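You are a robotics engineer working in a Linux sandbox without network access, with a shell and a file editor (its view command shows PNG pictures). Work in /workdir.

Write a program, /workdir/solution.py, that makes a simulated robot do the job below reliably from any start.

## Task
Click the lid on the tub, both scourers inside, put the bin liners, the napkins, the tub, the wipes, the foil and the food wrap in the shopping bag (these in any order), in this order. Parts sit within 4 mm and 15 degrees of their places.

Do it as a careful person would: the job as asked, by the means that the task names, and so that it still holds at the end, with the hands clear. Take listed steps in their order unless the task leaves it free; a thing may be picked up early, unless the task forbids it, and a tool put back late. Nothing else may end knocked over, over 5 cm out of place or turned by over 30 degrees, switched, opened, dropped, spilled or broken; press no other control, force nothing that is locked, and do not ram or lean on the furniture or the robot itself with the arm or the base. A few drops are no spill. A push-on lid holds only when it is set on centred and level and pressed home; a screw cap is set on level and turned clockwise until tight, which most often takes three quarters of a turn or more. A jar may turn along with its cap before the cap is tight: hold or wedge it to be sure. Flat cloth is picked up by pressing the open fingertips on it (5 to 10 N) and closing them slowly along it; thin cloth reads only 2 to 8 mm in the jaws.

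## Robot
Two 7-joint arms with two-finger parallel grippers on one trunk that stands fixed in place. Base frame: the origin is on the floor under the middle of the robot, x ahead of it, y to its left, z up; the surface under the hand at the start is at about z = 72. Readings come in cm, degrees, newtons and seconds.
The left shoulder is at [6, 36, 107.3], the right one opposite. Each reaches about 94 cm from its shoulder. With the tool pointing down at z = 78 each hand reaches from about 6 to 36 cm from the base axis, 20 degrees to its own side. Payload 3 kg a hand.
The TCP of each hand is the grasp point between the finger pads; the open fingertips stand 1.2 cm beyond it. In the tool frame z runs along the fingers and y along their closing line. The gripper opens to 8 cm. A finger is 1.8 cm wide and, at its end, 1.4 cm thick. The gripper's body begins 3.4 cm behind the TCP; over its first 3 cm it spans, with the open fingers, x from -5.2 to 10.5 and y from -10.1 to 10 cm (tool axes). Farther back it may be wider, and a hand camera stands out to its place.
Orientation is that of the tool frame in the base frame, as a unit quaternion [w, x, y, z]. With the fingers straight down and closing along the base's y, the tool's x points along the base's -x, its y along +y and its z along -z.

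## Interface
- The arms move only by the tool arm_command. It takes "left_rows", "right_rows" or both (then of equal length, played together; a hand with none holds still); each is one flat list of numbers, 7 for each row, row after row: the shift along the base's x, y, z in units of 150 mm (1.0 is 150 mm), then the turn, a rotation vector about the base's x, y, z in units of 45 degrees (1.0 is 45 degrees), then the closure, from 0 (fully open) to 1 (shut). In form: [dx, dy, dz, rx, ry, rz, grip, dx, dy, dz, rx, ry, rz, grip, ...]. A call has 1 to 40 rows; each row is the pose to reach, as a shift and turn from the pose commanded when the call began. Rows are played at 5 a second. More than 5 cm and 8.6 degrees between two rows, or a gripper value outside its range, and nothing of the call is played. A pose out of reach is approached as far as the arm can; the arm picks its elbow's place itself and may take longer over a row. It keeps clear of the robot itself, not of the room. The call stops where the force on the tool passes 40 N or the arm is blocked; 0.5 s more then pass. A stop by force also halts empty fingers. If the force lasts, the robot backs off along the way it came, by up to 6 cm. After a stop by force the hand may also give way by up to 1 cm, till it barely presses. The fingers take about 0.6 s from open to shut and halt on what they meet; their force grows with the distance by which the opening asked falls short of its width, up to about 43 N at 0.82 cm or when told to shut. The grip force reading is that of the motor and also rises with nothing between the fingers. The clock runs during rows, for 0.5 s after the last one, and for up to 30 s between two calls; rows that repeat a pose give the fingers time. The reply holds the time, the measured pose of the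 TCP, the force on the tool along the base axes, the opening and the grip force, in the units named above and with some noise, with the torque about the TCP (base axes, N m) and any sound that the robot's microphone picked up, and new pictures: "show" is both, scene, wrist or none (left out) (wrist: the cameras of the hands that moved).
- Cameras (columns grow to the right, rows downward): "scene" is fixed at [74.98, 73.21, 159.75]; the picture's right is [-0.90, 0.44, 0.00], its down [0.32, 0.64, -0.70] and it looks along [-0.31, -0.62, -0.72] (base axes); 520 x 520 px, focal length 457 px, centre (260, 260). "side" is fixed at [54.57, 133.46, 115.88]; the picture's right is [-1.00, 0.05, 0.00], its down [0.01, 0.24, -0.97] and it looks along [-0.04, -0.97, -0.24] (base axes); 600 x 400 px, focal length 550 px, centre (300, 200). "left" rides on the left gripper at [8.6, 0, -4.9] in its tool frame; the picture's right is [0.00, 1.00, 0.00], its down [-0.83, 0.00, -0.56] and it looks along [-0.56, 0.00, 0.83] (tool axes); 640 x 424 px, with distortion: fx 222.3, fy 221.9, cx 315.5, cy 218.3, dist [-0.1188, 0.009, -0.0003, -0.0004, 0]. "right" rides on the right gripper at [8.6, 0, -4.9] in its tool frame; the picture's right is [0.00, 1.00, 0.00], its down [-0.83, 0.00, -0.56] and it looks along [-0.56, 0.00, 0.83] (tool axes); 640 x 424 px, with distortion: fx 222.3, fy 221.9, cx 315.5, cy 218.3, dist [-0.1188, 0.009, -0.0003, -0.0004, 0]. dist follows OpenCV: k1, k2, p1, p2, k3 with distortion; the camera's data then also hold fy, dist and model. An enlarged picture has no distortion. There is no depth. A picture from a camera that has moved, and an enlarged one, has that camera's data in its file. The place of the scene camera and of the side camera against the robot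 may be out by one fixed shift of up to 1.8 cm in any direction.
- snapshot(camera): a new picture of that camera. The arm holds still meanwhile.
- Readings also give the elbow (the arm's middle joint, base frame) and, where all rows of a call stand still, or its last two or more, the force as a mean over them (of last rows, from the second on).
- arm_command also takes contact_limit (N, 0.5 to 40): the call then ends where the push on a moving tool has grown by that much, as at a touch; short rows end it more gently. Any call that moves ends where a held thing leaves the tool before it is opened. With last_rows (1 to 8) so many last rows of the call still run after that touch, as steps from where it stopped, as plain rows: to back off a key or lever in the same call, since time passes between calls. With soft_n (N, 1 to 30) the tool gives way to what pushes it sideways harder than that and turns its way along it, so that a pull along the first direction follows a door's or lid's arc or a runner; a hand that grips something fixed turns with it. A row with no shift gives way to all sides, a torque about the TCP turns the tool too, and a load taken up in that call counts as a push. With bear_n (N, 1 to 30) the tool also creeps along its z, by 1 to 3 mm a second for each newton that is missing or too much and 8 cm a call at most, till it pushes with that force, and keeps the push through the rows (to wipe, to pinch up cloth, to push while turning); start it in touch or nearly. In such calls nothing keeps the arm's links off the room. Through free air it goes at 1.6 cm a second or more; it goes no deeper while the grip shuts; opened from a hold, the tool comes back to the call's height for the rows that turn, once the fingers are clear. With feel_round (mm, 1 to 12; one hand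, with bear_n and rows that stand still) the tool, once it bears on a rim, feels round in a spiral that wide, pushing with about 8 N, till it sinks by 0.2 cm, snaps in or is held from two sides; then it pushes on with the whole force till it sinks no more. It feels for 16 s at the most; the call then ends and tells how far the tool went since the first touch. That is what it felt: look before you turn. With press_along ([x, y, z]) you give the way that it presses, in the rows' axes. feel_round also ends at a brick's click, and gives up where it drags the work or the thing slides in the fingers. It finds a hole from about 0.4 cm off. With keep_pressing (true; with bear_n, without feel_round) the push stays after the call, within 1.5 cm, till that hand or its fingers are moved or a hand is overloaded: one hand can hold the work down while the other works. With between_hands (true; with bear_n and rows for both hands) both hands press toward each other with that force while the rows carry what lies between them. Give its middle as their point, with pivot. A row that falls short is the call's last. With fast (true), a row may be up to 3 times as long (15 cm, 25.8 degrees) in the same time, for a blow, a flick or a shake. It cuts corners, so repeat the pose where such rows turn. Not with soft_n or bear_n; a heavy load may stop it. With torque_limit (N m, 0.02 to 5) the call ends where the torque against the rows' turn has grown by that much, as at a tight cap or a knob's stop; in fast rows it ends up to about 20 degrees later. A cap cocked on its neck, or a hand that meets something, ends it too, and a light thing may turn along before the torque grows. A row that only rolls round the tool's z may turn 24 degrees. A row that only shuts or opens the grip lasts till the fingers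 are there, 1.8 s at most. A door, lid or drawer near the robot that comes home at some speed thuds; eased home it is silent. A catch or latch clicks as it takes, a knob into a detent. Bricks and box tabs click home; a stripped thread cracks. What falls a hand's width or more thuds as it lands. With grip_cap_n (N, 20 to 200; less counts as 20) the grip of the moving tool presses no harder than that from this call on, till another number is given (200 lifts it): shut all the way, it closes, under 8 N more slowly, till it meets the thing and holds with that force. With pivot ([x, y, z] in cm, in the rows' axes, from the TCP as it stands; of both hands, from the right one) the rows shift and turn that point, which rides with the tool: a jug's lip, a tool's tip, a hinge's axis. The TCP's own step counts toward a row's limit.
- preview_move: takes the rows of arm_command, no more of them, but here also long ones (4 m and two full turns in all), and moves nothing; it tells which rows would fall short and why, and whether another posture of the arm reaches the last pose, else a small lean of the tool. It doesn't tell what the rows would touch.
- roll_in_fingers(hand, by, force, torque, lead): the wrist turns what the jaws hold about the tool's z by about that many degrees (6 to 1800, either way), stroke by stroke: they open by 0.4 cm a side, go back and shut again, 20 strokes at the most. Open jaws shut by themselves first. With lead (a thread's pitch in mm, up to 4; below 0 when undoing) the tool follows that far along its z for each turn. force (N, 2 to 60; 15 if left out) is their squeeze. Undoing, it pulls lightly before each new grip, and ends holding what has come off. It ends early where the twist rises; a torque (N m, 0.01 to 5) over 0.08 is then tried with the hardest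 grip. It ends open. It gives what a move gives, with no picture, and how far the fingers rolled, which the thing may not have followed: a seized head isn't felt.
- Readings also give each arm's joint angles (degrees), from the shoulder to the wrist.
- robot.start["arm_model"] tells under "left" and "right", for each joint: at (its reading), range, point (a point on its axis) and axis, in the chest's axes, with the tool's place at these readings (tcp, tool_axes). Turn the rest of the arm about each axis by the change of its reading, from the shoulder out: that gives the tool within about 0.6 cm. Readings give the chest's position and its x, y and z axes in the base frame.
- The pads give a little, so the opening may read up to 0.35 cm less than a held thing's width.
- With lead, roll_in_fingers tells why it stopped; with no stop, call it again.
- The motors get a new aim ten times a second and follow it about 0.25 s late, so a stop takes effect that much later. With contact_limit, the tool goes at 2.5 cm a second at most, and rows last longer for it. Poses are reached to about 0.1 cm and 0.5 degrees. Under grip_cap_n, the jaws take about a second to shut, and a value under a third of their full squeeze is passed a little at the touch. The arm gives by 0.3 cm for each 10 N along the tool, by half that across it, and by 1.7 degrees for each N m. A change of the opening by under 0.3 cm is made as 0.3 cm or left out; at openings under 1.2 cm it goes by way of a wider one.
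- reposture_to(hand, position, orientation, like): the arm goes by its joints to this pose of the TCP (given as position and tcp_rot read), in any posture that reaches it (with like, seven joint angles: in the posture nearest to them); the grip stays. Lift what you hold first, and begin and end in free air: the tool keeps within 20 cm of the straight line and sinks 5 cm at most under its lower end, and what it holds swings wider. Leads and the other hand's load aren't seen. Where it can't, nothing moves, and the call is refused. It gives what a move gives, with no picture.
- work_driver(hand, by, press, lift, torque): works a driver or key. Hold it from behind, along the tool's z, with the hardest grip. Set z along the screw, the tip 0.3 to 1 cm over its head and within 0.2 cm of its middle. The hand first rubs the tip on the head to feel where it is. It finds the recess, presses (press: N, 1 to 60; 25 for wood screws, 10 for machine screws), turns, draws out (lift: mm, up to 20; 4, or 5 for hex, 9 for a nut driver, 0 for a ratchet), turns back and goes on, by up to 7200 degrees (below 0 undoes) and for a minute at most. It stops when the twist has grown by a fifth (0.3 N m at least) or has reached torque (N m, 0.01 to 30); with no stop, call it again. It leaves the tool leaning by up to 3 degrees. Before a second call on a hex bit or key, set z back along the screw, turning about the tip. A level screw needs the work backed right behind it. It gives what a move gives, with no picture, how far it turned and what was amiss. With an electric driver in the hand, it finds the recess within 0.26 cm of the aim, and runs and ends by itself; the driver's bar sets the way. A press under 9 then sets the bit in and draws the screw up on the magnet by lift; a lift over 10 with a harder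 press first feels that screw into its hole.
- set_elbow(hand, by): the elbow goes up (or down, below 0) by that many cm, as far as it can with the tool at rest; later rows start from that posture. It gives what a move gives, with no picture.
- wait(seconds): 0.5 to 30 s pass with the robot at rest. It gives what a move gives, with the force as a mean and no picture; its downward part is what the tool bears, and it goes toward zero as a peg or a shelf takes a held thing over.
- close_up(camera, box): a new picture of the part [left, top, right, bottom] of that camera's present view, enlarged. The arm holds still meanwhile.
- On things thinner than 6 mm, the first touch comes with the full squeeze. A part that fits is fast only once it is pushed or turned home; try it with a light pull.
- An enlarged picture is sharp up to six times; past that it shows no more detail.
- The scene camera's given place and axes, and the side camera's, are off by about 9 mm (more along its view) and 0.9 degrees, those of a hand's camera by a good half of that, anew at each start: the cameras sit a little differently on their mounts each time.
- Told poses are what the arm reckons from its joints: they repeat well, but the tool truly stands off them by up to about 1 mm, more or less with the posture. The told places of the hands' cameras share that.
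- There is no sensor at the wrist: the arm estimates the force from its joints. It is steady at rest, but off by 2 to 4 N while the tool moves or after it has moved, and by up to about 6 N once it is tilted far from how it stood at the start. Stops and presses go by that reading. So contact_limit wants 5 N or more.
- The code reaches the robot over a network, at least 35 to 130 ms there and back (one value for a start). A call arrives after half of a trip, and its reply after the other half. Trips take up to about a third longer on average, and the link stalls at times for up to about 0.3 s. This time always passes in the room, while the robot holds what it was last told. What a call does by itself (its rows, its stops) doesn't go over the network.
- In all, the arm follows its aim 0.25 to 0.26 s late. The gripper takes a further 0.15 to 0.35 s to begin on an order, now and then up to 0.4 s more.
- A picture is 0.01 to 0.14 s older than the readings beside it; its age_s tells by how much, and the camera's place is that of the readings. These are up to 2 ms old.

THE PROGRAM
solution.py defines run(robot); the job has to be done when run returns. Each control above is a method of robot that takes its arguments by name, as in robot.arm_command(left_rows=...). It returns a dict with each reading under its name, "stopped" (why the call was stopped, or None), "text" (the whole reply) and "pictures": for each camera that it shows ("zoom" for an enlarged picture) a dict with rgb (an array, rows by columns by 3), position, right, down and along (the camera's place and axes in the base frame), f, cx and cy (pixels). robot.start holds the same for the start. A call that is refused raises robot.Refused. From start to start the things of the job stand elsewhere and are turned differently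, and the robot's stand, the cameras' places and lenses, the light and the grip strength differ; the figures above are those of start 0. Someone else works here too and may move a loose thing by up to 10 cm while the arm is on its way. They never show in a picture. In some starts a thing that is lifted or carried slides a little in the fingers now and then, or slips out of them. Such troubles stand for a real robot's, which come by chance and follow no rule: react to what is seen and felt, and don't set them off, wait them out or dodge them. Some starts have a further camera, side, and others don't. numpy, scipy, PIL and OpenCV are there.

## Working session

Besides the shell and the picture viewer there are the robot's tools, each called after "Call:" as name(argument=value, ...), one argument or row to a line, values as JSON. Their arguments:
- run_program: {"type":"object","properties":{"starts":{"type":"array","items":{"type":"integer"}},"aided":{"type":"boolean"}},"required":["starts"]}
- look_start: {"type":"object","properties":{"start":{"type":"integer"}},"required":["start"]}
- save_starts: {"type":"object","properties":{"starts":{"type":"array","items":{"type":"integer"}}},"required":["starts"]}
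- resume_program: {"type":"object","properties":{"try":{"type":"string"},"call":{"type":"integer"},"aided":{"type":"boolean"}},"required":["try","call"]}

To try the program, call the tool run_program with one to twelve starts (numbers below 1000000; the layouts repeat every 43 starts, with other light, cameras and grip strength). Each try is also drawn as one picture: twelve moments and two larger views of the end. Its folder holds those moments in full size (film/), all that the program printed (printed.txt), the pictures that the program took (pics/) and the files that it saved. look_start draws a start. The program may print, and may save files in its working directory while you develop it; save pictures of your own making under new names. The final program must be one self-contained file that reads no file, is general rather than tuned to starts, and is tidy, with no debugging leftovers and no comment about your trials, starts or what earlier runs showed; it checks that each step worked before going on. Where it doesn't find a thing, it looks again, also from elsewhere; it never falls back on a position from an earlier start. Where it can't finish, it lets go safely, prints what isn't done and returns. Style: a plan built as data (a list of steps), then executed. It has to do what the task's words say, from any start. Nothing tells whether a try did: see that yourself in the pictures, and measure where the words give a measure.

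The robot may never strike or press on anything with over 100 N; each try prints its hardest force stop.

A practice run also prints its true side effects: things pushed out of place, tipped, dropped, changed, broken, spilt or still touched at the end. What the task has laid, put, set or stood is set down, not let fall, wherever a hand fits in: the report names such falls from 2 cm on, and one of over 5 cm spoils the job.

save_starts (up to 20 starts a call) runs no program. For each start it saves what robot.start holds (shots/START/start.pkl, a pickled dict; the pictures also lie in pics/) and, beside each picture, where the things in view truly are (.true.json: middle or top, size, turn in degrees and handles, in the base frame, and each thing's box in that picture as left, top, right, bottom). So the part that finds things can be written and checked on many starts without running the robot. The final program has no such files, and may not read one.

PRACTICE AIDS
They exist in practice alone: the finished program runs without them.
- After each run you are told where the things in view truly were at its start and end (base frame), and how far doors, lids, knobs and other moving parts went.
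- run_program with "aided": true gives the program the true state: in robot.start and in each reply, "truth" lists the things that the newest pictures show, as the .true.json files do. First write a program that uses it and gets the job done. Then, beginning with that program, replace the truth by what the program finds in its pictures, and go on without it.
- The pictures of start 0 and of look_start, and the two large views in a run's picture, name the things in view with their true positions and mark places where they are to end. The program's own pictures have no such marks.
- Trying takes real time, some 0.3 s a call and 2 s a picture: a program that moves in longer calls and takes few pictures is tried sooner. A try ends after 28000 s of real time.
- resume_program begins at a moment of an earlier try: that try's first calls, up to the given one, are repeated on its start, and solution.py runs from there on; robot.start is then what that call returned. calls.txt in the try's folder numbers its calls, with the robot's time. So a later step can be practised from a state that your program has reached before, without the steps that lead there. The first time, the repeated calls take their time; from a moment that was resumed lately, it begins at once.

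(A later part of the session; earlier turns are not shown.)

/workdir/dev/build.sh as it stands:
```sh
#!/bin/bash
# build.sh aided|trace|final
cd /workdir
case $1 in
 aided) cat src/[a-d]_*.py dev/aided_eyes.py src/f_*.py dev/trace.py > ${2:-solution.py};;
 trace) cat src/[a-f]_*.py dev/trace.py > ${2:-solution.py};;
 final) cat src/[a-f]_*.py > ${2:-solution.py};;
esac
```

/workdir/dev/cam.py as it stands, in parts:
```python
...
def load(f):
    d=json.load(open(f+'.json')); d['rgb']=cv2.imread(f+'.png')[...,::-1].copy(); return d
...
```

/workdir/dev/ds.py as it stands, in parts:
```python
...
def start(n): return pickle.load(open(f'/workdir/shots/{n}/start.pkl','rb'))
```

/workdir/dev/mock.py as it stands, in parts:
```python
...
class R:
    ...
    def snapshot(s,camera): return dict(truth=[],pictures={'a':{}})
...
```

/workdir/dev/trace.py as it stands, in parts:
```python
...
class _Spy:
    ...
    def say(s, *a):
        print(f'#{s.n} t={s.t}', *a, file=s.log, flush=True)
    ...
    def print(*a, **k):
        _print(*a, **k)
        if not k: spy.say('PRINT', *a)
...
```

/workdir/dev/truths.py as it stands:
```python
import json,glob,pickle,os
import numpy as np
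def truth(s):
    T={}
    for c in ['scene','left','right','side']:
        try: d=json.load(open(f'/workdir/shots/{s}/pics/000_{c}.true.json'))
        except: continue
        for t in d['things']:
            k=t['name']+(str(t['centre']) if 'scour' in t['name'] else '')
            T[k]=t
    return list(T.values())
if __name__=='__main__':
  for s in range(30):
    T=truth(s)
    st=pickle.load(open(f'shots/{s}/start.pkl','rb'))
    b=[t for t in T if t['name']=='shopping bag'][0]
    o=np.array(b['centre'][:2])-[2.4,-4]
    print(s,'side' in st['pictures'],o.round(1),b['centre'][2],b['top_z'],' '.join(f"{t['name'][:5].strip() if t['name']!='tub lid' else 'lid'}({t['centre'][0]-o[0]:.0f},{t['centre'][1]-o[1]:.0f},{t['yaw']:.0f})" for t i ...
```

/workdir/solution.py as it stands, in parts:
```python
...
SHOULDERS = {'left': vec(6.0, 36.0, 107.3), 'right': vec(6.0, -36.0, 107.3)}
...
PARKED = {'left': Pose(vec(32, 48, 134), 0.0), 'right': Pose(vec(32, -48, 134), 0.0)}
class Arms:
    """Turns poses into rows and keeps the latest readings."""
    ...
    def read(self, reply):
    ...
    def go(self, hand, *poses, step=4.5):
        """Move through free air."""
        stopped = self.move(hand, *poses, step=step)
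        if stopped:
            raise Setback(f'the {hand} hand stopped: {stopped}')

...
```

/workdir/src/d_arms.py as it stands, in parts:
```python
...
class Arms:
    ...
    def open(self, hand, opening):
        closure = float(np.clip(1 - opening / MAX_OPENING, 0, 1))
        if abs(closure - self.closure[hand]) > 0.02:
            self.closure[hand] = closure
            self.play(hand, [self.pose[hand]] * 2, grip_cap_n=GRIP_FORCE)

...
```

View /workdir/runs/048_start24/film.png

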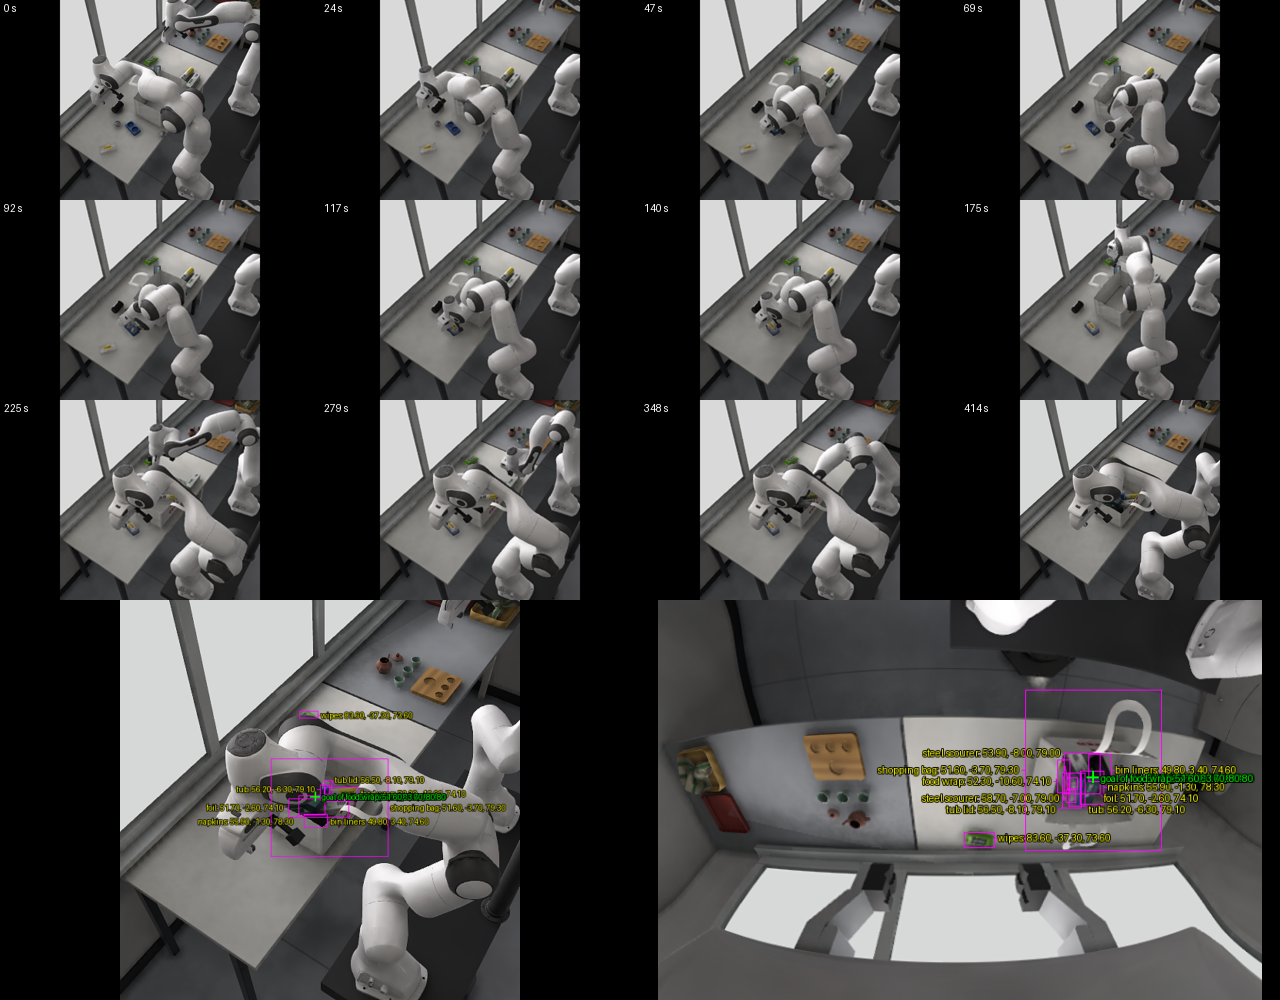

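```bash
cd /workdir && cat dev/trace.py; cat dev/lg.sh; dev/lg.sh 048_24 | tail -60 | cut -c1-220
```

```text
# ---- development only: log of calls, pictures and beliefs
import pickle as _pickle, time as _time
class _Spy:
    def __init__(s, robot):
        s._r = robot; s.start = robot.start; s.Refused = robot.Refused; s.n = 0; s.shots = []; s.log = open('log.txt', 'w'); s.t = 0; s.job = None
    def __getattr__(s, name):
        f = getattr(s._r, name)
        def call(**k):
            s.n += 1
            try: r = f(**k)
            except s.Refused as e:
                s.say('REFUSED', name, e); raise
            s.t = r.get('time', s.t)
            if name == 'arm_command':
                h = 'left' if 'left_rows' in k else 'right'
                extra = [x[:160] for x in r['text'].split('\n') if not x.startswith(('left_', 'right_', 'time', 'chest', 'truth', 'stops so', 'left joints', 'right joints')) and 'joints allow' not in x]
                s.say(h[0], len(k[h + '_rows']) // 7, r[h + '_position'], 'F', r[h + '_contact_force'], 'w', r[h + '_grip_width'], 'ff', r[h + '_finger_force'], {a: b for a, b in k.items() if 'rows' not in a and 'cap' not in a} or '', *extra)
            elif name == 'preview_move':
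                if 'fall short' in r['text']: s.say('preview', r['text'][:300].replace('\n', ' | '))
            elif name in ('snapshot', 'close_up'):
                j = s.job; h = k['camera']
                s.shots.append(dict(n=s.n, t=s.t, hand=h, truth=r.get('truth'), step=s.step, pose=dict(vars(j.arms.pose[h])), width=j.arms.width(h),
                    load=j.load and (j.load.name, dict(vars(j.load.grip))), seated=dict(j.world.seated), packed={n: dict(vars(j.world.from_bag(x))) for n, x in j.world.packed.items()},
                    loose={n: dict(vars(x)) for n, x in j.world.loose.items()}, bag=j.world.bag and dict(vars(j.world.bag)), cam={a: b for a, b in list(r['pictures'].values())[0].items() if a != 'rgb'}))
            return r
        return call
    def say(s, *a):
        print(f'#{s.n} t={s.t}', *a, file=s.log, flush=True)
_run, _attempt, _print, _observe = run, Job.attempt, print, Eyes.observe
def _attempt2(self, action, *arguments):
    spy = self.arms.robot; spy.job = self; spy.step = action.__name__ + ' ' + str(list(arguments)); spy.say('=====', spy.step)
    return _attempt(self, action, *arguments)
Job.attempt = _attempt2
def _observe2(self, hand, load=None, picture=None):
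    w = self.world; state = lambda: {**w.loose, **{'@' + n: x for n, x in w.packed.items()}, 'bag': w.bag, 'table': w.table}
    before = state(); dr = w.drooping; g = load and load.grip; t = _time.process_time(); r = _observe(self, hand, load, picture); spy = self.robot; out = []
    truth = (spy.shots[-1]['truth'] if not picture else None) or []
    for n, x in state().items():
        if x is before.get(n) or (x and before.get(n) and np.linalg.norm(x.centre - before[n].centre) < .05 and x.doubt == before[n].doubt): continue
        if n[0] == '@': x = w.from_bag(x)
        key = {'lid': 'tub lid', 'closed tub': 'tub', 'first scourer': 'steel scourer', 'second scourer': 'steel scourer', 'bag': 'shopping bag'}.get(n.strip('@'), n.strip('@'))
        e = min([np.linalg.norm((x.centre - q['centre'] + ([.7, 0, 0] if n == 'bag' else 0))[:2]) for q in truth if q['name'] == key], default=None)
        out.append(f"{n[:8]} " + ('LOST' if x.doubt == LOST else f"({x.centre[0]:.1f},{x.centre[1]:.1f},{x.yaw:.0f}) d{x.doubt:.2f}" + ('' if e is None else f" e{e:.2f}" + '!!' * bool(e > .5 + x.doubt))))
    spy.say(f'seen {_time.process_time() - t:.1f}s', '; '.join(out), dict(w.seated) if not w.covered and w.seated else '', f'droop {w.drooping}' if w.drooping != dr else '', f'GRIP {g.along} -> {load.grip.along:.2f}' if load and load.grip is not g else '')
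    if not picture:
        spy.shots[-1].update(mount=np.median(self.mountings[hand] or [np.zeros(4)], axis=0), table=w.table and dict(vars(w.table)), covered=w.covered); _pickle.dump(spy.shots, open('shots.pkl', 'wb'))
    return r
Eyes.observe = _observe2
def _wrap(cls, name, fmt):
    f = getattr(cls, name)
    def g(self, *a, **k):
        t = _time.process_time(); r = f(self, *a, **k); self.arms.robot.say(name, f'{_time.process_time() - t:.1f}s', fmt(a, r)); return r
    setattr(cls, name, g)
def _p(p): return f'{p.at.round(1)} y{p.yaw:.0f} p{p.pitch:.0f} r{p.roll:.0f}'
def _w(w): return w and f'{w.hand} c{w.cost:.1f} {_p(w.end)} o{w.opening:.1f} {w.grip and round(w.grip.along, 2)} step{(w.hover.at - w.end.at)[:2].round(1)}'
_wrap(Planner, 'transfer', lambda a, r: f'{a[0]} {_w(r)}')
_wrap(Planner, 'placement', lambda a, r: f'{a[0]} {_w(r)}')
_wrap(Planner, 'shove', lambda a, r: f'{a[0]} {r and _w(r[0])} {r and r[1].round(1)}')
_wrap(Planner, 'free_spots', lambda a, r: f'{a[0]} {a[2]} {len(r)}')
_wrap(Planner, 'handle_arc', lambda a, r: r and f'{r[0]} {_p(r[1][1])} {_p(r[1][-2])}')
_wrap(Planner, 'viewpoint', lambda a, r: r and f'{r[0]} {_p(r[1])}')
def run(robot):
    global print
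    spy = _Spy(robot)
    def print(*a, **k):
        _print(*a, **k)
        if not k: spy.say('PRINT', *a)
    _run(spy)
    _print('end', spy.t)
#!/bin/bash
# lg.sh run_start [from-call] [to-call]: the log without plain moves
awk -v a=${2:-0} -v b=${3:-99999} '{n=substr($1,2)+0} n>=a && n<=b' /workdir/runs/${1/_/_start}/log.txt | if [ -z "$ALL" ]; then awk '!($3=="l"||$3=="r") || /stopped|heard/'; else cat; fi | cut -c1-${W:-230}
#244 t=311.6 transfer 0.0s wipes None
#244 t=311.6 free_spots 1.3s wipes ['left', 'right'] 80
#244 t=311.6 transfer 0.1s wipes None
#244 t=311.6 shove 0.0s wipes None None
#244 t=311.6 transfer 0.1s wipes None
#244 t=311.6 PRINT Setback: no hand can get at the wipes
#244 t=311.6 ===== recover []
#245 t=311.6 seen 0.7s wipes (84.3,-37.8,78) d0.64 e0.88   
#245 t=311.6 ===== put_in_bag ['wipes']
#245 t=311.6 transfer 0.0s wipes None
#245 t=311.6 free_spots 1.2s wipes ['left', 'right'] 80
#245 t=311.6 transfer 0.1s wipes None
#245 t=311.6 shove 0.0s wipes None None
#245 t=311.6 transfer 0.1s wipes None
#245 t=311.6 PRINT Setback: no hand can get at the wipes
#245 t=311.6 ===== recover []
#246 t=311.6 seen 0.6s wipes (84.3,-37.8,78) d0.64 e0.89   
#246 t=311.6 ===== put_in_bag ['wipes']
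#246 t=311.6 transfer 0.0s wipes None
#246 t=311.6 free_spots 1.2s wipes ['left', 'right'] 80
#246 t=311.6 transfer 0.1s wipes None
#246 t=311.6 shove 0.0s wipes None None
#246 t=311.6 transfer 0.1s wipes None
#246 t=311.6 PRINT Setback: no hand can get at the wipes
#246 t=311.6 ===== recover []
#247 t=311.6 seen 0.6s wipes (84.3,-37.8,78) d0.64 e0.89   
#247 t=311.6 ===== put_in_bag ['napkins']
#249 t=311.6 transfer 0.4s napkins right c1.5 [ 72.3 -29.   74.8] y-55 p0 r0 o8.0 0.0 step[0. 0.]
#251 t=327.0 seen 0.1s wipes (83.6,-37.9,78) d0.33 e0.59; napkins (72.0,-29.6,125) d0.24 e0.56   
#253 t=327.0 transfer 0.0s napkins right c1.3 [ 72.  -29.6  74.8] y-55 p0 r0 o8.0 0.0 step[0. 0.]
#255 t=328.9 seen 0.8s napkins (71.9,-29.4,125) d0.16 e0.31   
#257 t=328.9 transfer 0.0s napkins right c1.2 [ 71.9 -29.4  74.8] y-55 p0 r0 o8.0 0.0 step[0. 0.]
#265 t=339.7 placement 0.0s napkins right c1.2 [56.3 -1.9 79.3] y-0 p0 r0 o6.3 0.0 step[-1.2 -0.5]
#268 t=343.9 seen 0.2s @bin lin (50.3,3.3,43) d0.23 e0.47   
#269 t=343.9 placement 0.0s napkins right c1.0 [56.3 -1.9 79.3] y-0 p0 r0 o6.3 0.0 step[-1.2 -0.5]
#277 t=355.4 seen 0.2s @food wr (52.7,-10.5,38) d0.24 e0.43; @bin lin (50.2,3.3,42) d0.23 e0.44; @napkins (56.0,-2.0,-1) d0.24 e0.22   
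#278 t=355.4 viewpoint 0.0s right [ 54.   -3.7 112.1] y0 p0 r0
#280 t=357.2 seen 0.2s @napkins (56.0,-2.2,-1) d0.24 e0.37; bag (52.1,-3.9,-0) d0.30 e1.34!!  droop [] 
#280 t=357.2 ===== put_in_bag ['closed tub']
#282 t=357.2 preview left hand would fall short: row 6, 7, 8, 9 (row 6: the arm would meet the other arm; short by 15.8 cm and 34.0 degrees; another posture of the arm reaches the last pose)
#284 t=361.0 transfer 0.2s closed tub left c4.4 [56.7 23.7 75.6] y-16 p0 r0 o8.0 0.0 step[0. 0.]
#287 t=365.3 seen 0.1s    
#289 t=365.3 transfer 0.0s closed tub left c3.8 [56.6 23.7 75.6] y-16 p0 r0 o8.0 0.0 step[0. 0.]
#291 t=367.3 seen 0.0s    
#293 t=367.3 transfer 0.0s closed tub left c3.8 [56.6 23.7 75.6] y-16 p0 r0 o8.0 0.0 step[0. 0.]
#301 t=377.4 placement 0.0s closed tub left c3.1 [53.1 -4.4 85.6] y45 p-15 r0 o6.5 -0.36 step[-0.2  0. ]
#304 t=381.7 seen 0.1s    
#305 t=381.7 placement 0.0s closed tub left c2.9 [53.1 -4.4 85.6] y45 p-15 r0 o6.5 -0.36 step[-0.2  0. ]
#313 t=391.3 seen 0.4s @bin lin (50.1,3.1,42) d0.23 e0.47   
#314 t=391.3 viewpoint 0.0s left [ 53.7  -3.  112.1] y30 p0 r0
#316 t=393.4 seen 0.7s wipes (83.7,-37.8,78) d0.33 e0.55; @bin lin (50.1,3.1,42) d0.23 e0.39  droop [] 
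#317 t=393.4 viewpoint 0.0s left [ 53.7  -3.  112.1] y30 p0 r0
#319 t=394.9 seen 0.7s @bin lin (50.0,3.1,42) d0.23 e0.33   
#320 t=394.9 viewpoint 0.0s left [ 54.6   0.3 112.1] y-120 p0 r0
#322 t=400.9 seen 0.7s wipes (83.7,-37.7,78) d0.33 e0.45; @bin lin (50.0,3.2,42) d0.23 e0.25   
#323 t=400.9 viewpoint 0.0s left [ 56.4  -6.4 112.1] y-210 p0 r0
#325 t=405.1 seen 1.2s    
#325 t=405.1 PRINT Set down in the bag, but not to be made out there: the closed tub
#325 t=405.1 ===== withdraw []
#327 t=413.7 PRINT Not done: bag the wipes
```

```bash
cd /workdir && dev/lg.sh 048_26 | grep -n -i -E "=====|PRINT" | cut -c1-150 | head -40; dev/lg.sh 048_26 | awk '/put_in_bag \[.closed/{f=1} f' | head -40 | cut -c1-260; ls dev
```

```text
1:#0 t=0 ===== survey []
10:#11 t=19.7 ===== seat_scourer [1]
32:#71 t=96.0 ===== seat_scourer [2]
42:#101 t=136.0 ===== seat_scourer [2]
55:#133 t=174.9 PRINT Setback: the second scourer is not to be seen on the table
56:#133 t=174.9 ===== recover []
58:#134 t=174.9 ===== set_lid_on []
69:#163 t=210.1 ===== click_lid []
73:#185 t=243.3 ===== fold_handle_out []
79:#201 t=280.2 ===== put_in_bag ['food wrap']
92:#234 t=320.1 ===== put_in_bag ['bin liners']
106:#271 t=374.1 ===== put_in_bag ['foil']
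119:#305 t=416.8 ===== put_in_bag ['wipes']
131:#339 t=456.4 ===== put_in_bag ['napkins']
143:#373 t=493.4 ===== put_in_bag ['closed tub']
162:#397 t=502.6 PRINT Setback: no hand can take the closed tub to its place
163:#397 t=502.6 ===== recover []
165:#398 t=502.6 ===== put_in_bag ['closed tub']
178:#412 t=502.6 PRINT Setback: no hand can take the closed tub to its place
179:#412 t=502.6 ===== recover []
181:#413 t=502.6 ===== put_in_bag ['closed tub']
210:#443 t=502.6 PRINT Setback: no hand can take the closed tub to its place
211:#443 t=502.6 ===== recover []
213:#444 t=502.6 ===== put_in_bag ['closed tub']
242:#474 t=502.6 PRINT Setback: no hand can take the closed tub to its place
243:#474 t=502.6 ===== recover []
245:#475 t=502.6 ===== put_in_bag ['closed tub']
274:#505 t=502.6 PRINT Setback: no hand can take the closed tub to its place
275:#505 t=502.6 ===== recover []
277:#506 t=502.6 ===== withdraw []
278:#507 t=523.6 PRINT Not done: bag the closed tub
#373 t=493.4 ===== put_in_bag ['closed tub']
#375 t=493.4 preview left hand would fall short: row 8, 9, 10, 11 (row 8: the arm would meet the other arm; short by 14.7 cm and 68.0 degrees; another posture of the arm reaches the last pose)
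#377 t=497.2 transfer 0.1s closed tub left c1.4 [71.2 14.1 75.6] y-93 p0 r0 o8.0 0.0 step[0. 0.]
#380 t=502.6 seen 0.1s    
#382 t=502.6 preview left hand would fall short: row 7, 8, 9, 10 (row 7: joint 1 at its end (1 is at the shoulder); short by 9.8 cm and 44.0 degrees; another posture of the arm reaches the last pose)
#383 t=502.6 preview left hand would fall short: row 6, 7, 8, 9 (row 6: joint 1 at its end (1 is at the shoulder); short by 9.8 cm and 14.0 degrees; another posture of the arm reaches the last pose)
#385 t=502.6 preview left hand would fall short: row 6, 7, 8, 9 (row 6: joint 1 at its end (1 is at the shoulder); short by 19.5 cm and 27.0 degrees; another posture of the arm reaches the last pose)
#386 t=502.6 preview left hand would fall short: row 6, 7, 8, 9, 10 (row 6: joint 1 at its end (1 is at the shoulder); short by 8.6 cm and 40.0 degrees; another posture of the arm reaches the last pose)
#388 t=502.6 preview left hand would fall short: row 7, 8, 9, 10 (row 7: joint 1 at its end (1 is at the shoulder); short by 9.8 cm and 44.0 degrees; another posture of the arm reaches the last pose)
#389 t=502.6 preview left hand would fall short: row 6, 7, 8, 9 (row 6: joint 1 at its end (1 is at the shoulder); short by 9.8 cm and 14.0 degrees; another posture of the arm reaches the last pose)
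#390 t=502.6 preview left hand would fall short: row 6 (row 6: joint 1, 7 at its end (1 is at the shoulder); short by 2.4 cm and 13.0 degrees; another posture of the arm reaches the last pose)
#390 t=502.6 transfer 0.2s closed tub None
#390 t=502.6 transfer 0.3s closed tub None
#392 t=502.6 preview left hand would fall short: row 6, 7, 8, 9 (row 6: joint 1 at its end (1 is at the shoulder); short by 19.5 cm and 27.0 degrees; another posture of the arm reaches the last pose)
#393 t=502.6 preview left hand would fall short: row 6, 7, 8, 9, 10 (row 6: joint 1 at its end (1 is at the shoulder); short by 8.6 cm and 40.0 degrees; another posture of the arm reaches the last pose)
#395 t=502.6 preview left hand would fall short: row 7, 8, 9, 10 (row 7: joint 1 at its end (1 is at the shoulder); short by 9.8 cm and 44.0 degrees; another posture of the arm reaches the last pose)
#396 t=502.6 preview left hand would fall short: row 6, 7, 8, 9 (row 6: joint 1 at its end (1 is at the shoulder); short by 9.8 cm and 14.0 degrees; another posture of the arm reaches the last pose)
#397 t=502.6 preview left hand would fall short: row 6 (row 6: joint 1, 7 at its end (1 is at the shoulder); short by 2.4 cm and 13.0 degrees; another posture of the arm reaches the last pose)
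#397 t=502.6 transfer 0.2s closed tub None
#397 t=502.6 PRINT Setback: no hand can take the closed tub to its place
#397 t=502.6 ===== recover []
#398 t=502.6 seen 0.2s closed t (71.1,14.0,87) d0.23 e0.26   
#398 t=502.6 ===== put_in_bag ['closed tub']
#400 t=502.6 preview left hand would fall short: row 6, 7, 8, 9 (row 6: joint 1 at its end (1 is at the shoulder); short by 19.4 cm and 27.0 degrees; another posture of the arm reaches the last pose)
#401 t=502.6 preview left hand would fall short: row 6, 7, 8, 9, 10 (row 6: joint 1 at its end (1 is at the shoulder); short by 8.5 cm and 40.0 degrees; another posture of the arm reaches the last pose)
#403 t=502.6 preview left hand would fall short: row 7, 8, 9, 10 (row 7: joint 1 at its end (1 is at the shoulder); short by 9.7 cm and 44.0 degrees; another posture of the arm reaches the last pose)
#404 t=502.6 preview left hand would fall short: row 6, 7, 8, 9 (row 6: joint 1 at its end (1 is at the shoulder); short by 9.7 cm and 14.0 degrees; another posture of the arm reaches the last pose)
#405 t=502.6 preview left hand would fall short: row 6 (row 6: joint 1, 7 at its end (1 is at the shoulder); short by 2.4 cm and 13.0 degrees; another posture of the arm reaches the last pose)
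#405 t=502.6 transfer 0.2s closed tub None
#407 t=502.6 preview left hand would fall short: row 6, 7, 8, 9 (row 6: joint 1 at its end (1 is at the shoulder); short by 19.4 cm and 27.0 degrees; another posture of the arm reaches the last pose)
#408 t=502.6 preview left hand would fall short: row 6, 7, 8, 9, 10 (row 6: joint 1 at its end (1 is at the shoulder); short by 8.5 cm and 40.0 degrees; another posture of the arm reaches the last pose)
#410 t=502.6 preview left hand would fall short: row 7, 8, 9, 10 (row 7: joint 1 at its end (1 is at the shoulder); short by 9.7 cm and 44.0 degrees; another posture of the arm reaches the last pose)
#411 t=502.6 preview left hand would fall short: row 6, 7, 8, 9 (row 6: joint 1 at its end (1 is at the shoulder); short by 9.7 cm and 14.0 degrees; another posture of the arm reaches the last pose)
#412 t=502.6 preview left hand would fall short: row 6 (row 6: joint 1, 7 at its end (1 is at the shoulder); short by 2.4 cm and 13.0 degrees; another posture of the arm reaches the last pose)
#412 t=502.6 transfer 0.2s closed tub None
#412 t=502.6 PRINT Setback: no hand can take the closed tub to its place
#412 t=502.6 ===== recover []
#413 t=502.6 seen 0.2s closed t (71.1,14.0,87) d0.23 e0.24   
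#413 t=502.6 ===== put_in_bag ['closed tub']
#415 t=502.6 preview left hand would fall short: row 6, 7, 8, 9 (row 6: joint 1 at its end (1 is at the shoulder); short by 19.7 cm and 27.0 degrees; another posture of the arm reaches the last pose)
aided_eyes.py
base0.py
build.sh
cam.py
cases.py
dbg.py
ds.py
e1.py
e2.py
e3.py
e4.py
e5.py
e6.py
e7.py
ed.py
eye.py
fallback_047.py
feas.py
lg.sh
m.py
mock.py
mocksum.sh
mont.py
pack.py
pack2.py
trace.py
truths.py
vis.py
x1.py
x2.py
x3.py
x4.py
x5.py
x6.py
x7.py
xa.sh
xv.sh
```

View /workdir/runs/048_start26/film.png

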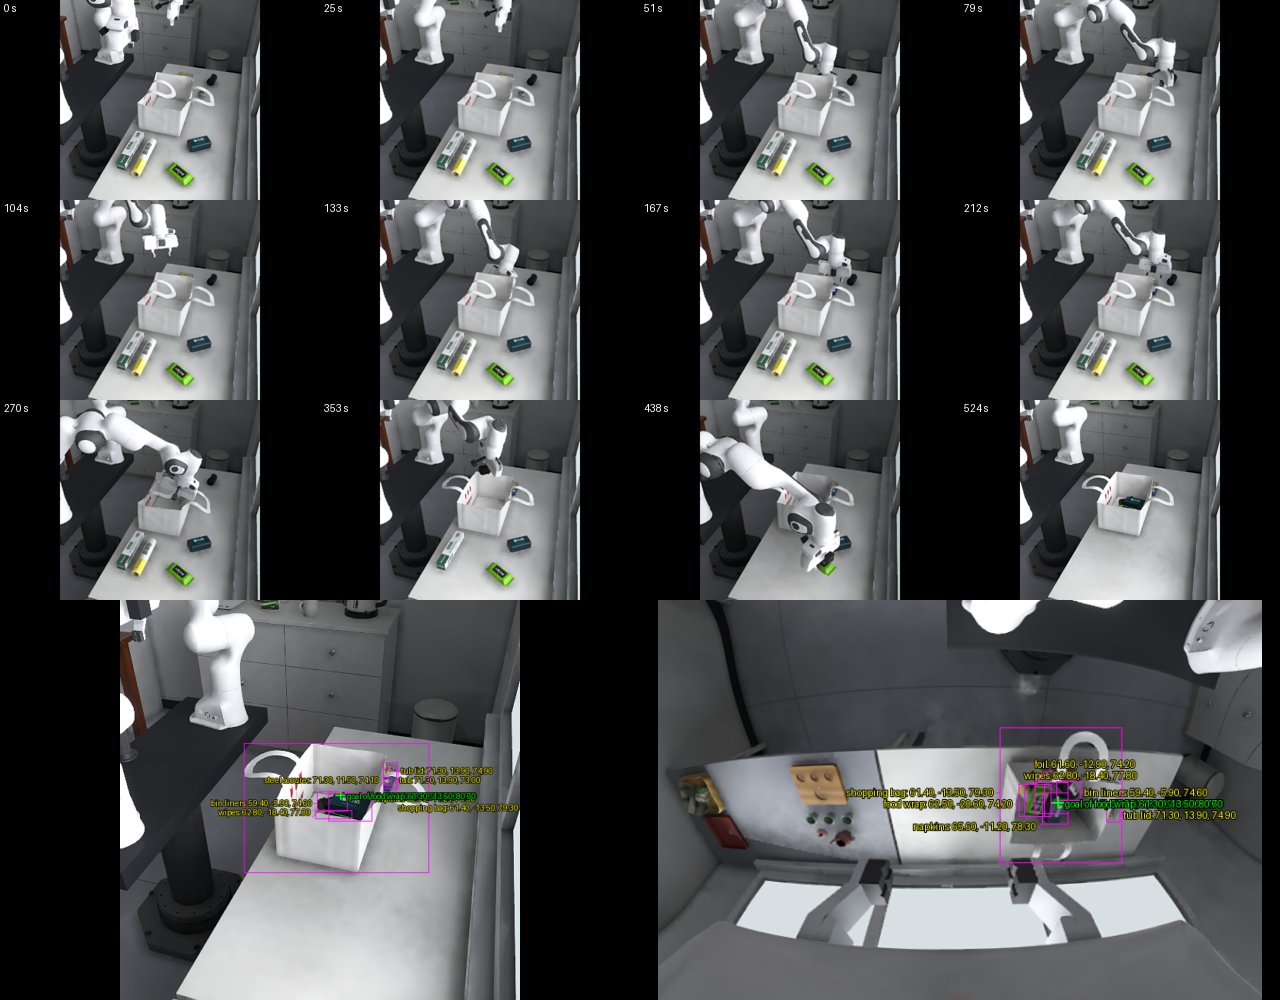

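```bash
cd /workdir && ls runs/048_start26; head -c 1500 runs/048_start26/calls.txt; cat dev/mock.py | head -120; cat dev/mocksum.sh; python3 - <<'E'
import pickle
s=pickle.load(open('shots/26/start.pkl','rb'))
for h in ('left','right'):
    m=s['arm_model'][h]
    print(h, m.keys() if isinstance(m,dict) else type(m))
    print(m)
E
```

```text
calls.txt
film
film.png
log.txt
pics
printed.txt
shots.pkl
solution.py
1 2.1 s preview_move
2 5.0 s arm_command
3 7.2 s arm_command
4 7.3 s snapshot
5 9.9 s preview_move
6 12.3 s arm_command
7 12.4 s snapshot
8 13.3 s preview_move
9 15.9 s arm_command
10 19.7 s arm_command
11 19.7 s snapshot
12 25.2 s preview_move
13 25.9 s preview_move
14 27.7 s arm_command
15 27.7 s snapshot
16 28.9 s preview_move
17 29.4 s preview_move
18 31.9 s arm_command
19 32.0 s snapshot
20 33.9 s preview_move
21 34.6 s preview_move
22 35.4 s arm_command
23 36.6 s arm_command
24 39.6 s arm_command
25 42.4 s arm_command
26 43.6 s arm_command
27 44.8 s arm_command
28 45.4 s preview_move
29 47.2 s arm_command
30 47.3 s snapshot
31 48.4 s preview_move
32 49.2 s arm_command
33 50.8 s arm_command
34 53.0 s arm_command
35 54.4 s arm_command
36 55.7 s arm_command
37 56.9 s arm_command
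38 57.0 s snapshot
39 58.4 s preview_move
40 58.5 s preview_move
41 60.3 s arm_command
42 62.1 s arm_command
43 62.2 s snapshot
44 63.9 s preview_move
45 64.0 s preview_move
46 65.8 s arm_command
47 65.9 s snapshot
48 67.4 s preview_move
49 67.5 s preview_move
50 68.3 s arm_command
51 69.9 s arm_command
52 71.1 s arm_command
53 74.1 s arm_command
54 77.1 s arm_command
55 78.2 s arm_command
56 79.4 s arm_command
57 79.7 s preview_move
58 81.6 s arm_command
59 83.3 s arm_command
60 83.4 s snapshot
61 84.6 s preview_move
62 86.4 s arm_command
63 86.5 s snapshot
64 87.5 s preview_move
65 88.3 s arm_command
66 90.0 s arm_command
67 92.0 s arm_command
68 93.4 s arm_command
69 94.8 s arm_command
70 96.0 s# kinematic stand-in: checks the planner's choices on the saved layouts
import sys,os,pickle,importlib.util,numpy as np,time
sys.path.insert(0,'/workdir/dev')
from truths import truth
from scipy.spatial.transform import Rotation as Rot
os.system('/workdir/dev/build.sh aided /tmp/mock_sol.py')
sp=importlib.util.spec_from_file_location('ms','/tmp/mock_sol.py'); M=importlib.util.module_from_spec(sp); sys.modules['ms']=M; sp.loader.exec_module(M)
class R:
    class Refused(Exception): pass
    def __init__(s,n):
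        s.start=pickle.load(open(f'/workdir/shots/{n}/start.pkl','rb')); s.start['truth']=truth(n); s.r={k:v for k,v in s.start.items() if k not in('pictures','truth')}; s.r['text']='heard: snap'
    def preview_move(s,**k): return dict(text='ok')
    def snapshot(s,camera): return dict(truth=[],pictures={'a':{}})
    def arm_command(s,**k):
        h='left' if 'left_rows' in k else 'right'; rows=np.reshape(k[h+'_rows'],(-1,7)); assert len(rows)<=40
        pp=np.vstack([[0]*3,rows[:,:3]*15]); assert np.linalg.norm(np.diff(pp,axis=0),axis=1).max()<5
        rr=Rot.from_rotvec(np.vstack([[0]*3,rows[:,3:6]*45]),degrees=True); assert np.degrees((rr[1:]*rr[:-1].inv()).magnitude()).max()<8.6
        r=dict(s.r); r[h+'_position']=list((np.array(r[h+'_position'])+pp[-1]).round(2)); w,x,y,z=r[h+'_tcp_rot']
        x,y,z,w=(rr[-1]*Rot.from_quat([x,y,z,w])).as_quat(); r[h+'_tcp_rot']=[w,x,y,z]; r['time']=round(r['time']+.2*len(rows)+.6,1)
        if rows[-1,6]<1: r[h+'_grip_width']=8*(1-rows[-1,6])
        elif not s.spy.job.load:
            L=s.spy.job.world.loose.values(); t=min(L,key=lambda t:t.distance(r[h+'_position'])); r[h+'_grip_width']=t.size[1]-.1
        r[h+'_position']=[float(v) for v in r[h+'_position']]; s.r=r; return r
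for n in map(int,sys.argv[1:]):
    os.makedirs(f'/tmp/mock/{n}',exist_ok=True); os.chdir(f'/tmp/mock/{n}')
    r=R(n); I=M._Spy.__init__
    def init(s,rb,I=I): I(s,rb); rb.spy=s
    M._Spy.__init__=init; t=time.time(); print('--- start',n); M.run(r); M._Spy.__init__=I; print('cpu',round(time.time()-t,1))
#!/bin/bash
for s in "$@"; do echo "--- $s"; grep -E 'Setback|shove|Not done' /tmp/mock/$s/log.txt | cut -c1-150 | head -4; grep -E 'placement' /tmp/mock/$s/log.txt | uniq -f 4 -w 12 | awk '{printf "%s:%s ", $5, $0 ~ /c[0-9]/ ? substr($0, match($0,/ c[0-9]/)+2,3) : "-"} END {print ""}'; done
left dict_keys(['at', 'range', 'point', 'axis', 'slides', 'tcp', 'tool_axes'])
{'at': [20.79, 2.15, 4.52, 100.32, -0.18, 77.55, 25.41], 'range': [[-164.0, 164.0], [-99.0, 99.0], [-164.0, 164.0], [6.0, 174.0], [-164.0, 164.0], [-33.0, 179.0], [-209.0, 119.0]], 'point': [[6.0, 36.0, 0.0], [6.0, 36.0, 0.0], [7.11, 35.58, 31.58], [14.56, 32.05, 31.27], [50.07, 15.27, 31.04], [50.07, 15.27, 31.04], [58.02, 11.5, 20.33]], 'axis': [[0.0, 0.0, -1.0], [0.355, 0.9349, 0.0], [-0.0351, 0.0133, -0.9993], [0.4274, 0.904, -0.003], [-0.8825, 0.4179, 0.2159], [0.428, 0.9038, 0.0001], [0.0002, -0.0002, 1.0]], 'slides': [False, False, False, False, False, False, False], 'tcp': [58.02, 11.5, 10.33], 'tool_axes': [[-1.0, -0.0011, 0.0002], [-0.0011, 1.0, 0.0002], [-0.0002, 0.0002, -1.0]]}
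right dict_keys(['at', 'range', 'point', 'axis', 'slides', 'tcp', 'tool_axes'])
{'at': [1.55, -21.45, -1.83, 121.68, -0.67, 79.74, -0.01], 'range': [[-164.0, 164.0], [-99.0, 99.0], [-164.0, 164.0], [6.0, 174.0], [-164.0, 164.0], [-33.0, 179.0], [-209.0, 119.0]], 'point': [[6.0, -36.0, 0.0], [6.0, -36.0, 0.0], [-5.55, -36.31, 29.41], [2.13, -36.37, 32.43], [41.38, -36.49, 33.72], [41.38, -36.49, 33.72], [50.18, -36.49, 23.02]], 'axis': [[0.0, 0.0, 1.0], [-0.027, 0.9996, 0.0], [-0.3656, -0.0099, 0.9307], [0.0026, 0.9999, 0.0117], [0.9841, -0.0005, -0.1778], [0.0005, 1.0, 0.0002], [0.0003, 0.0002, -1.0]], 'slides': [False, False, False, False, False, False, False], 'tcp': [50.19, -36.49, 13.02], 'tool_axes': [[-1.0, 0.0004, -0.0003], [0.0004, 1.0, 0.0002], [0.0003, 0.0002, -1.0]]}
```

```bash
cd /workdir && sed -n 368,383p runs/048_start26/calls.txt && python3 - <<'E'
import re
p='dev/trace.py'; s=open(p).read()
s=s.replace("'ff', r[h + '_finger_force'], {a","'ff', r[h + '_finger_force'], 'q', [round(x) for x in r[h + '_joint angles']], {a")
s=s.replace("            elif name == 'preview_move':","            elif name == 'reposture_to':\n                s.say('REPOSTURE', k['hand'], r[k['hand'] + '_joint angles'], r['stopped'])\n            elif name == 'preview_move':")
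open(p,'w').write(s)
E
dev/build.sh final && cat >> solution.py <<'E'

def run(robot):
    arms = Arms(robot)
    def show(tag):
        r = arms.reply
        print(tag, r['time'], *[(h, r[h+'_position'], r[h+'_joint angles'], r[h+'_elbow']) for h in SHOULDERS], sep='\n   ')
    show('start')
    for h in SHOULDERS:
        arms.go(h, PARKED[h]); show('parked '+h)
        r = arms.reply
        r = robot.reposture_to(hand=h, position=r[h+'_position'], orientation=r[h+'_tcp_rot'], like=[0,-30,0,110,0,80,0])
        print(r['text'][-400:])
        arms.read(r); show('repostured')
        robot.snapshot(camera='scene')
E
```

```text
368 490.0 s arm_command
369 491.6 s arm_command
370 491.6 s snapshot
371 491.9 s preview_move
372 493.4 s arm_command
373 493.5 s snapshot
374 493.9 s preview_move
375 494.0 s preview_move
376 497.2 s arm_command
377 497.3 s preview_move
378 501.2 s arm_command
379 502.6 s arm_command
380 502.7 s snapshot
381 502.8 s preview_move
382 502.9 s preview_move
383 503.0 s preview_move
```

Call:
resume_program(
  try="048_start26",
  call=379,
)

```text
start 26: the program ran to its end; ended at 512 s after 6 calls; force stops 0; side effects: none; picture: runs/049_start26/film.png
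truly, at the start (base frame, cm): tub middle [65.4, 12.0, 73.0], turned 31.0 degrees; steel scourer middle [51.8, 7.6, 73.7], turned -42.0 degrees; steel scourer middle [77.5, 9.6, 73.7], turned 57.0 degrees; tub lid middle [63.5, 28.1, 73.4], turned 179.0 degrees; bin liners middle [81.9, 27.3, 74.6], turned 168.0 degrees; shopping bag middle [62.4, -14.0, 79.2]; napkins middle [83.5, -33.9, 74.1], turned 35.0 degrees; wipes middle [78.4, -53.5, 73.6], turned 61.0 degrees; foil middle [53.3, -46.8, 74.1], turned 87.0 degrees; food wrap middle [60.8, -49.0, 74.1], turned 178.0 degrees
truly, at the end (base frame, cm): tub middle [71.3, 13.9, 73.0], turned 88.0 degrees; steel scourer middle [71.3, 11.5, 74.1], turned -82.0 degrees; steel scourer middle [71.3, 16.4, 74.1], turned 109.0 degrees; tub lid middle [71.3, 13.9, 74.9], turned -92.0 degrees; bin liners middle [59.4, -5.9, 74.6], turned -46.0 degrees; shopping bag middle [61.4, -13.5, 79.3]; napkins middle [65.6, -11.2, 78.3]; wipes middle [62.8, -18.4, 77.8]; foil middle [61.6, -12.9, 74.2], turned 42.0 degrees; food wrap middle [62.5, -20.6, 74.2], turned 129.0 degrees
start
   502.6
   ('left', [71.18, 14.06, 97.99], [145.0, -49.8, -114.2, 93.4, -34.6, 60.6, -57.2], [31.89, 44.9, 125.1])
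   ('right', [32.04, -48.01, 133.96], [-13.4, -41.9, -5.9, 115.9, -4.2, 106.2, -18.7], [-8.8, -33.31, 136.3])
parked left
   506.4
   ('left', [32.04, 47.97, 134.0], [36.6, -53.5, -26.9, 114.2, -23.6, 114.2, 9.9], [-8.69, 51.49, 132.01])
   ('right', [32.06, -48.0, 133.96], [-13.4, -41.9, -5.9, 115.9, -4.2, 106.2, -18.7], [-8.8, -33.31, 136.3])
ition: [32.04, -48.0, 133.96]
right_tcp_rot: [-0.003, 0.002, 1.0, 0.0]
right_contact_force: [1.0, -0.9, -1.4]
right_torque: [0.13, -0.03, 0.0]
right_grip_width: 6.27
right_finger_force: 0.0
right_joint angles: [-13.4, -41.9, -5.9, 115.9, -4.2, 106.2, -18.7]
right_elbow: [-8.8, -33.31, 136.3]
chest position: [0.01, -0.0, 107.31]
chest axes: [[1.0, 0.0, 0.0], [0.0, 1.0, -0.0001], [0.0, 0.0001, 1.0]]
repostured
   508.9
   ('left', [32.05, 47.98, 133.98], [-24.3, -41.8, -0.2, 116.1, -0.2, 105.6, -24.4], [-7.59, 29.89, 136.4])
   ('right', [32.04, -48.0, 133.96], [-13.4, -41.9, -5.9, 115.9, -4.2, 106.2, -18.7], [-8.8, -33.31, 136.3])
parked right
   510.4
   ('left', [32.03, 47.97, 134.01], [-24.2, -41.8, -0.2, 116.1, -0.2, 105.6, -24.4], [-7.59, 29.89, 136.4])
   ('right', [32.03, -48.02, 133.96], [-13.2, -42.2, -6.1, 116.1, -4.1, 105.8, -19.1], [-9.0, -33.42, 136.19])
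position: [32.06, -48.04, 133.96]
right_tcp_rot: [0.001, -0.003, 1.0, 0.001]
right_contact_force: [0.2, -0.4, -1.4]
right_torque: [0.09, -0.1, -0.04]
right_grip_width: 7.95
right_finger_force: 0.0
right_joint angles: [-24.4, -41.7, -0.2, 116.1, 0.0, 105.6, -24.9]
right_elbow: [-7.51, -29.9, 136.41]
chest position: [0.01, -0.0, 107.31]
chest axes: [[1.0, 0.0, 0.0], [0.0, 1.0, 0.0], [0.0, 0.0, 1.0]]
repostured
   511.5
   ('left', [32.04, 47.96, 134.01], [-24.2, -41.8, -0.2, 116.1, -0.2, 105.6, -24.4], [-7.59, 29.89, 136.4])
   ('right', [32.06, -48.04, 133.96], [-24.4, -41.7, -0.2, 116.1, 0.0, 105.6, -24.9], [-7.51, -29.9, 136.41])
```

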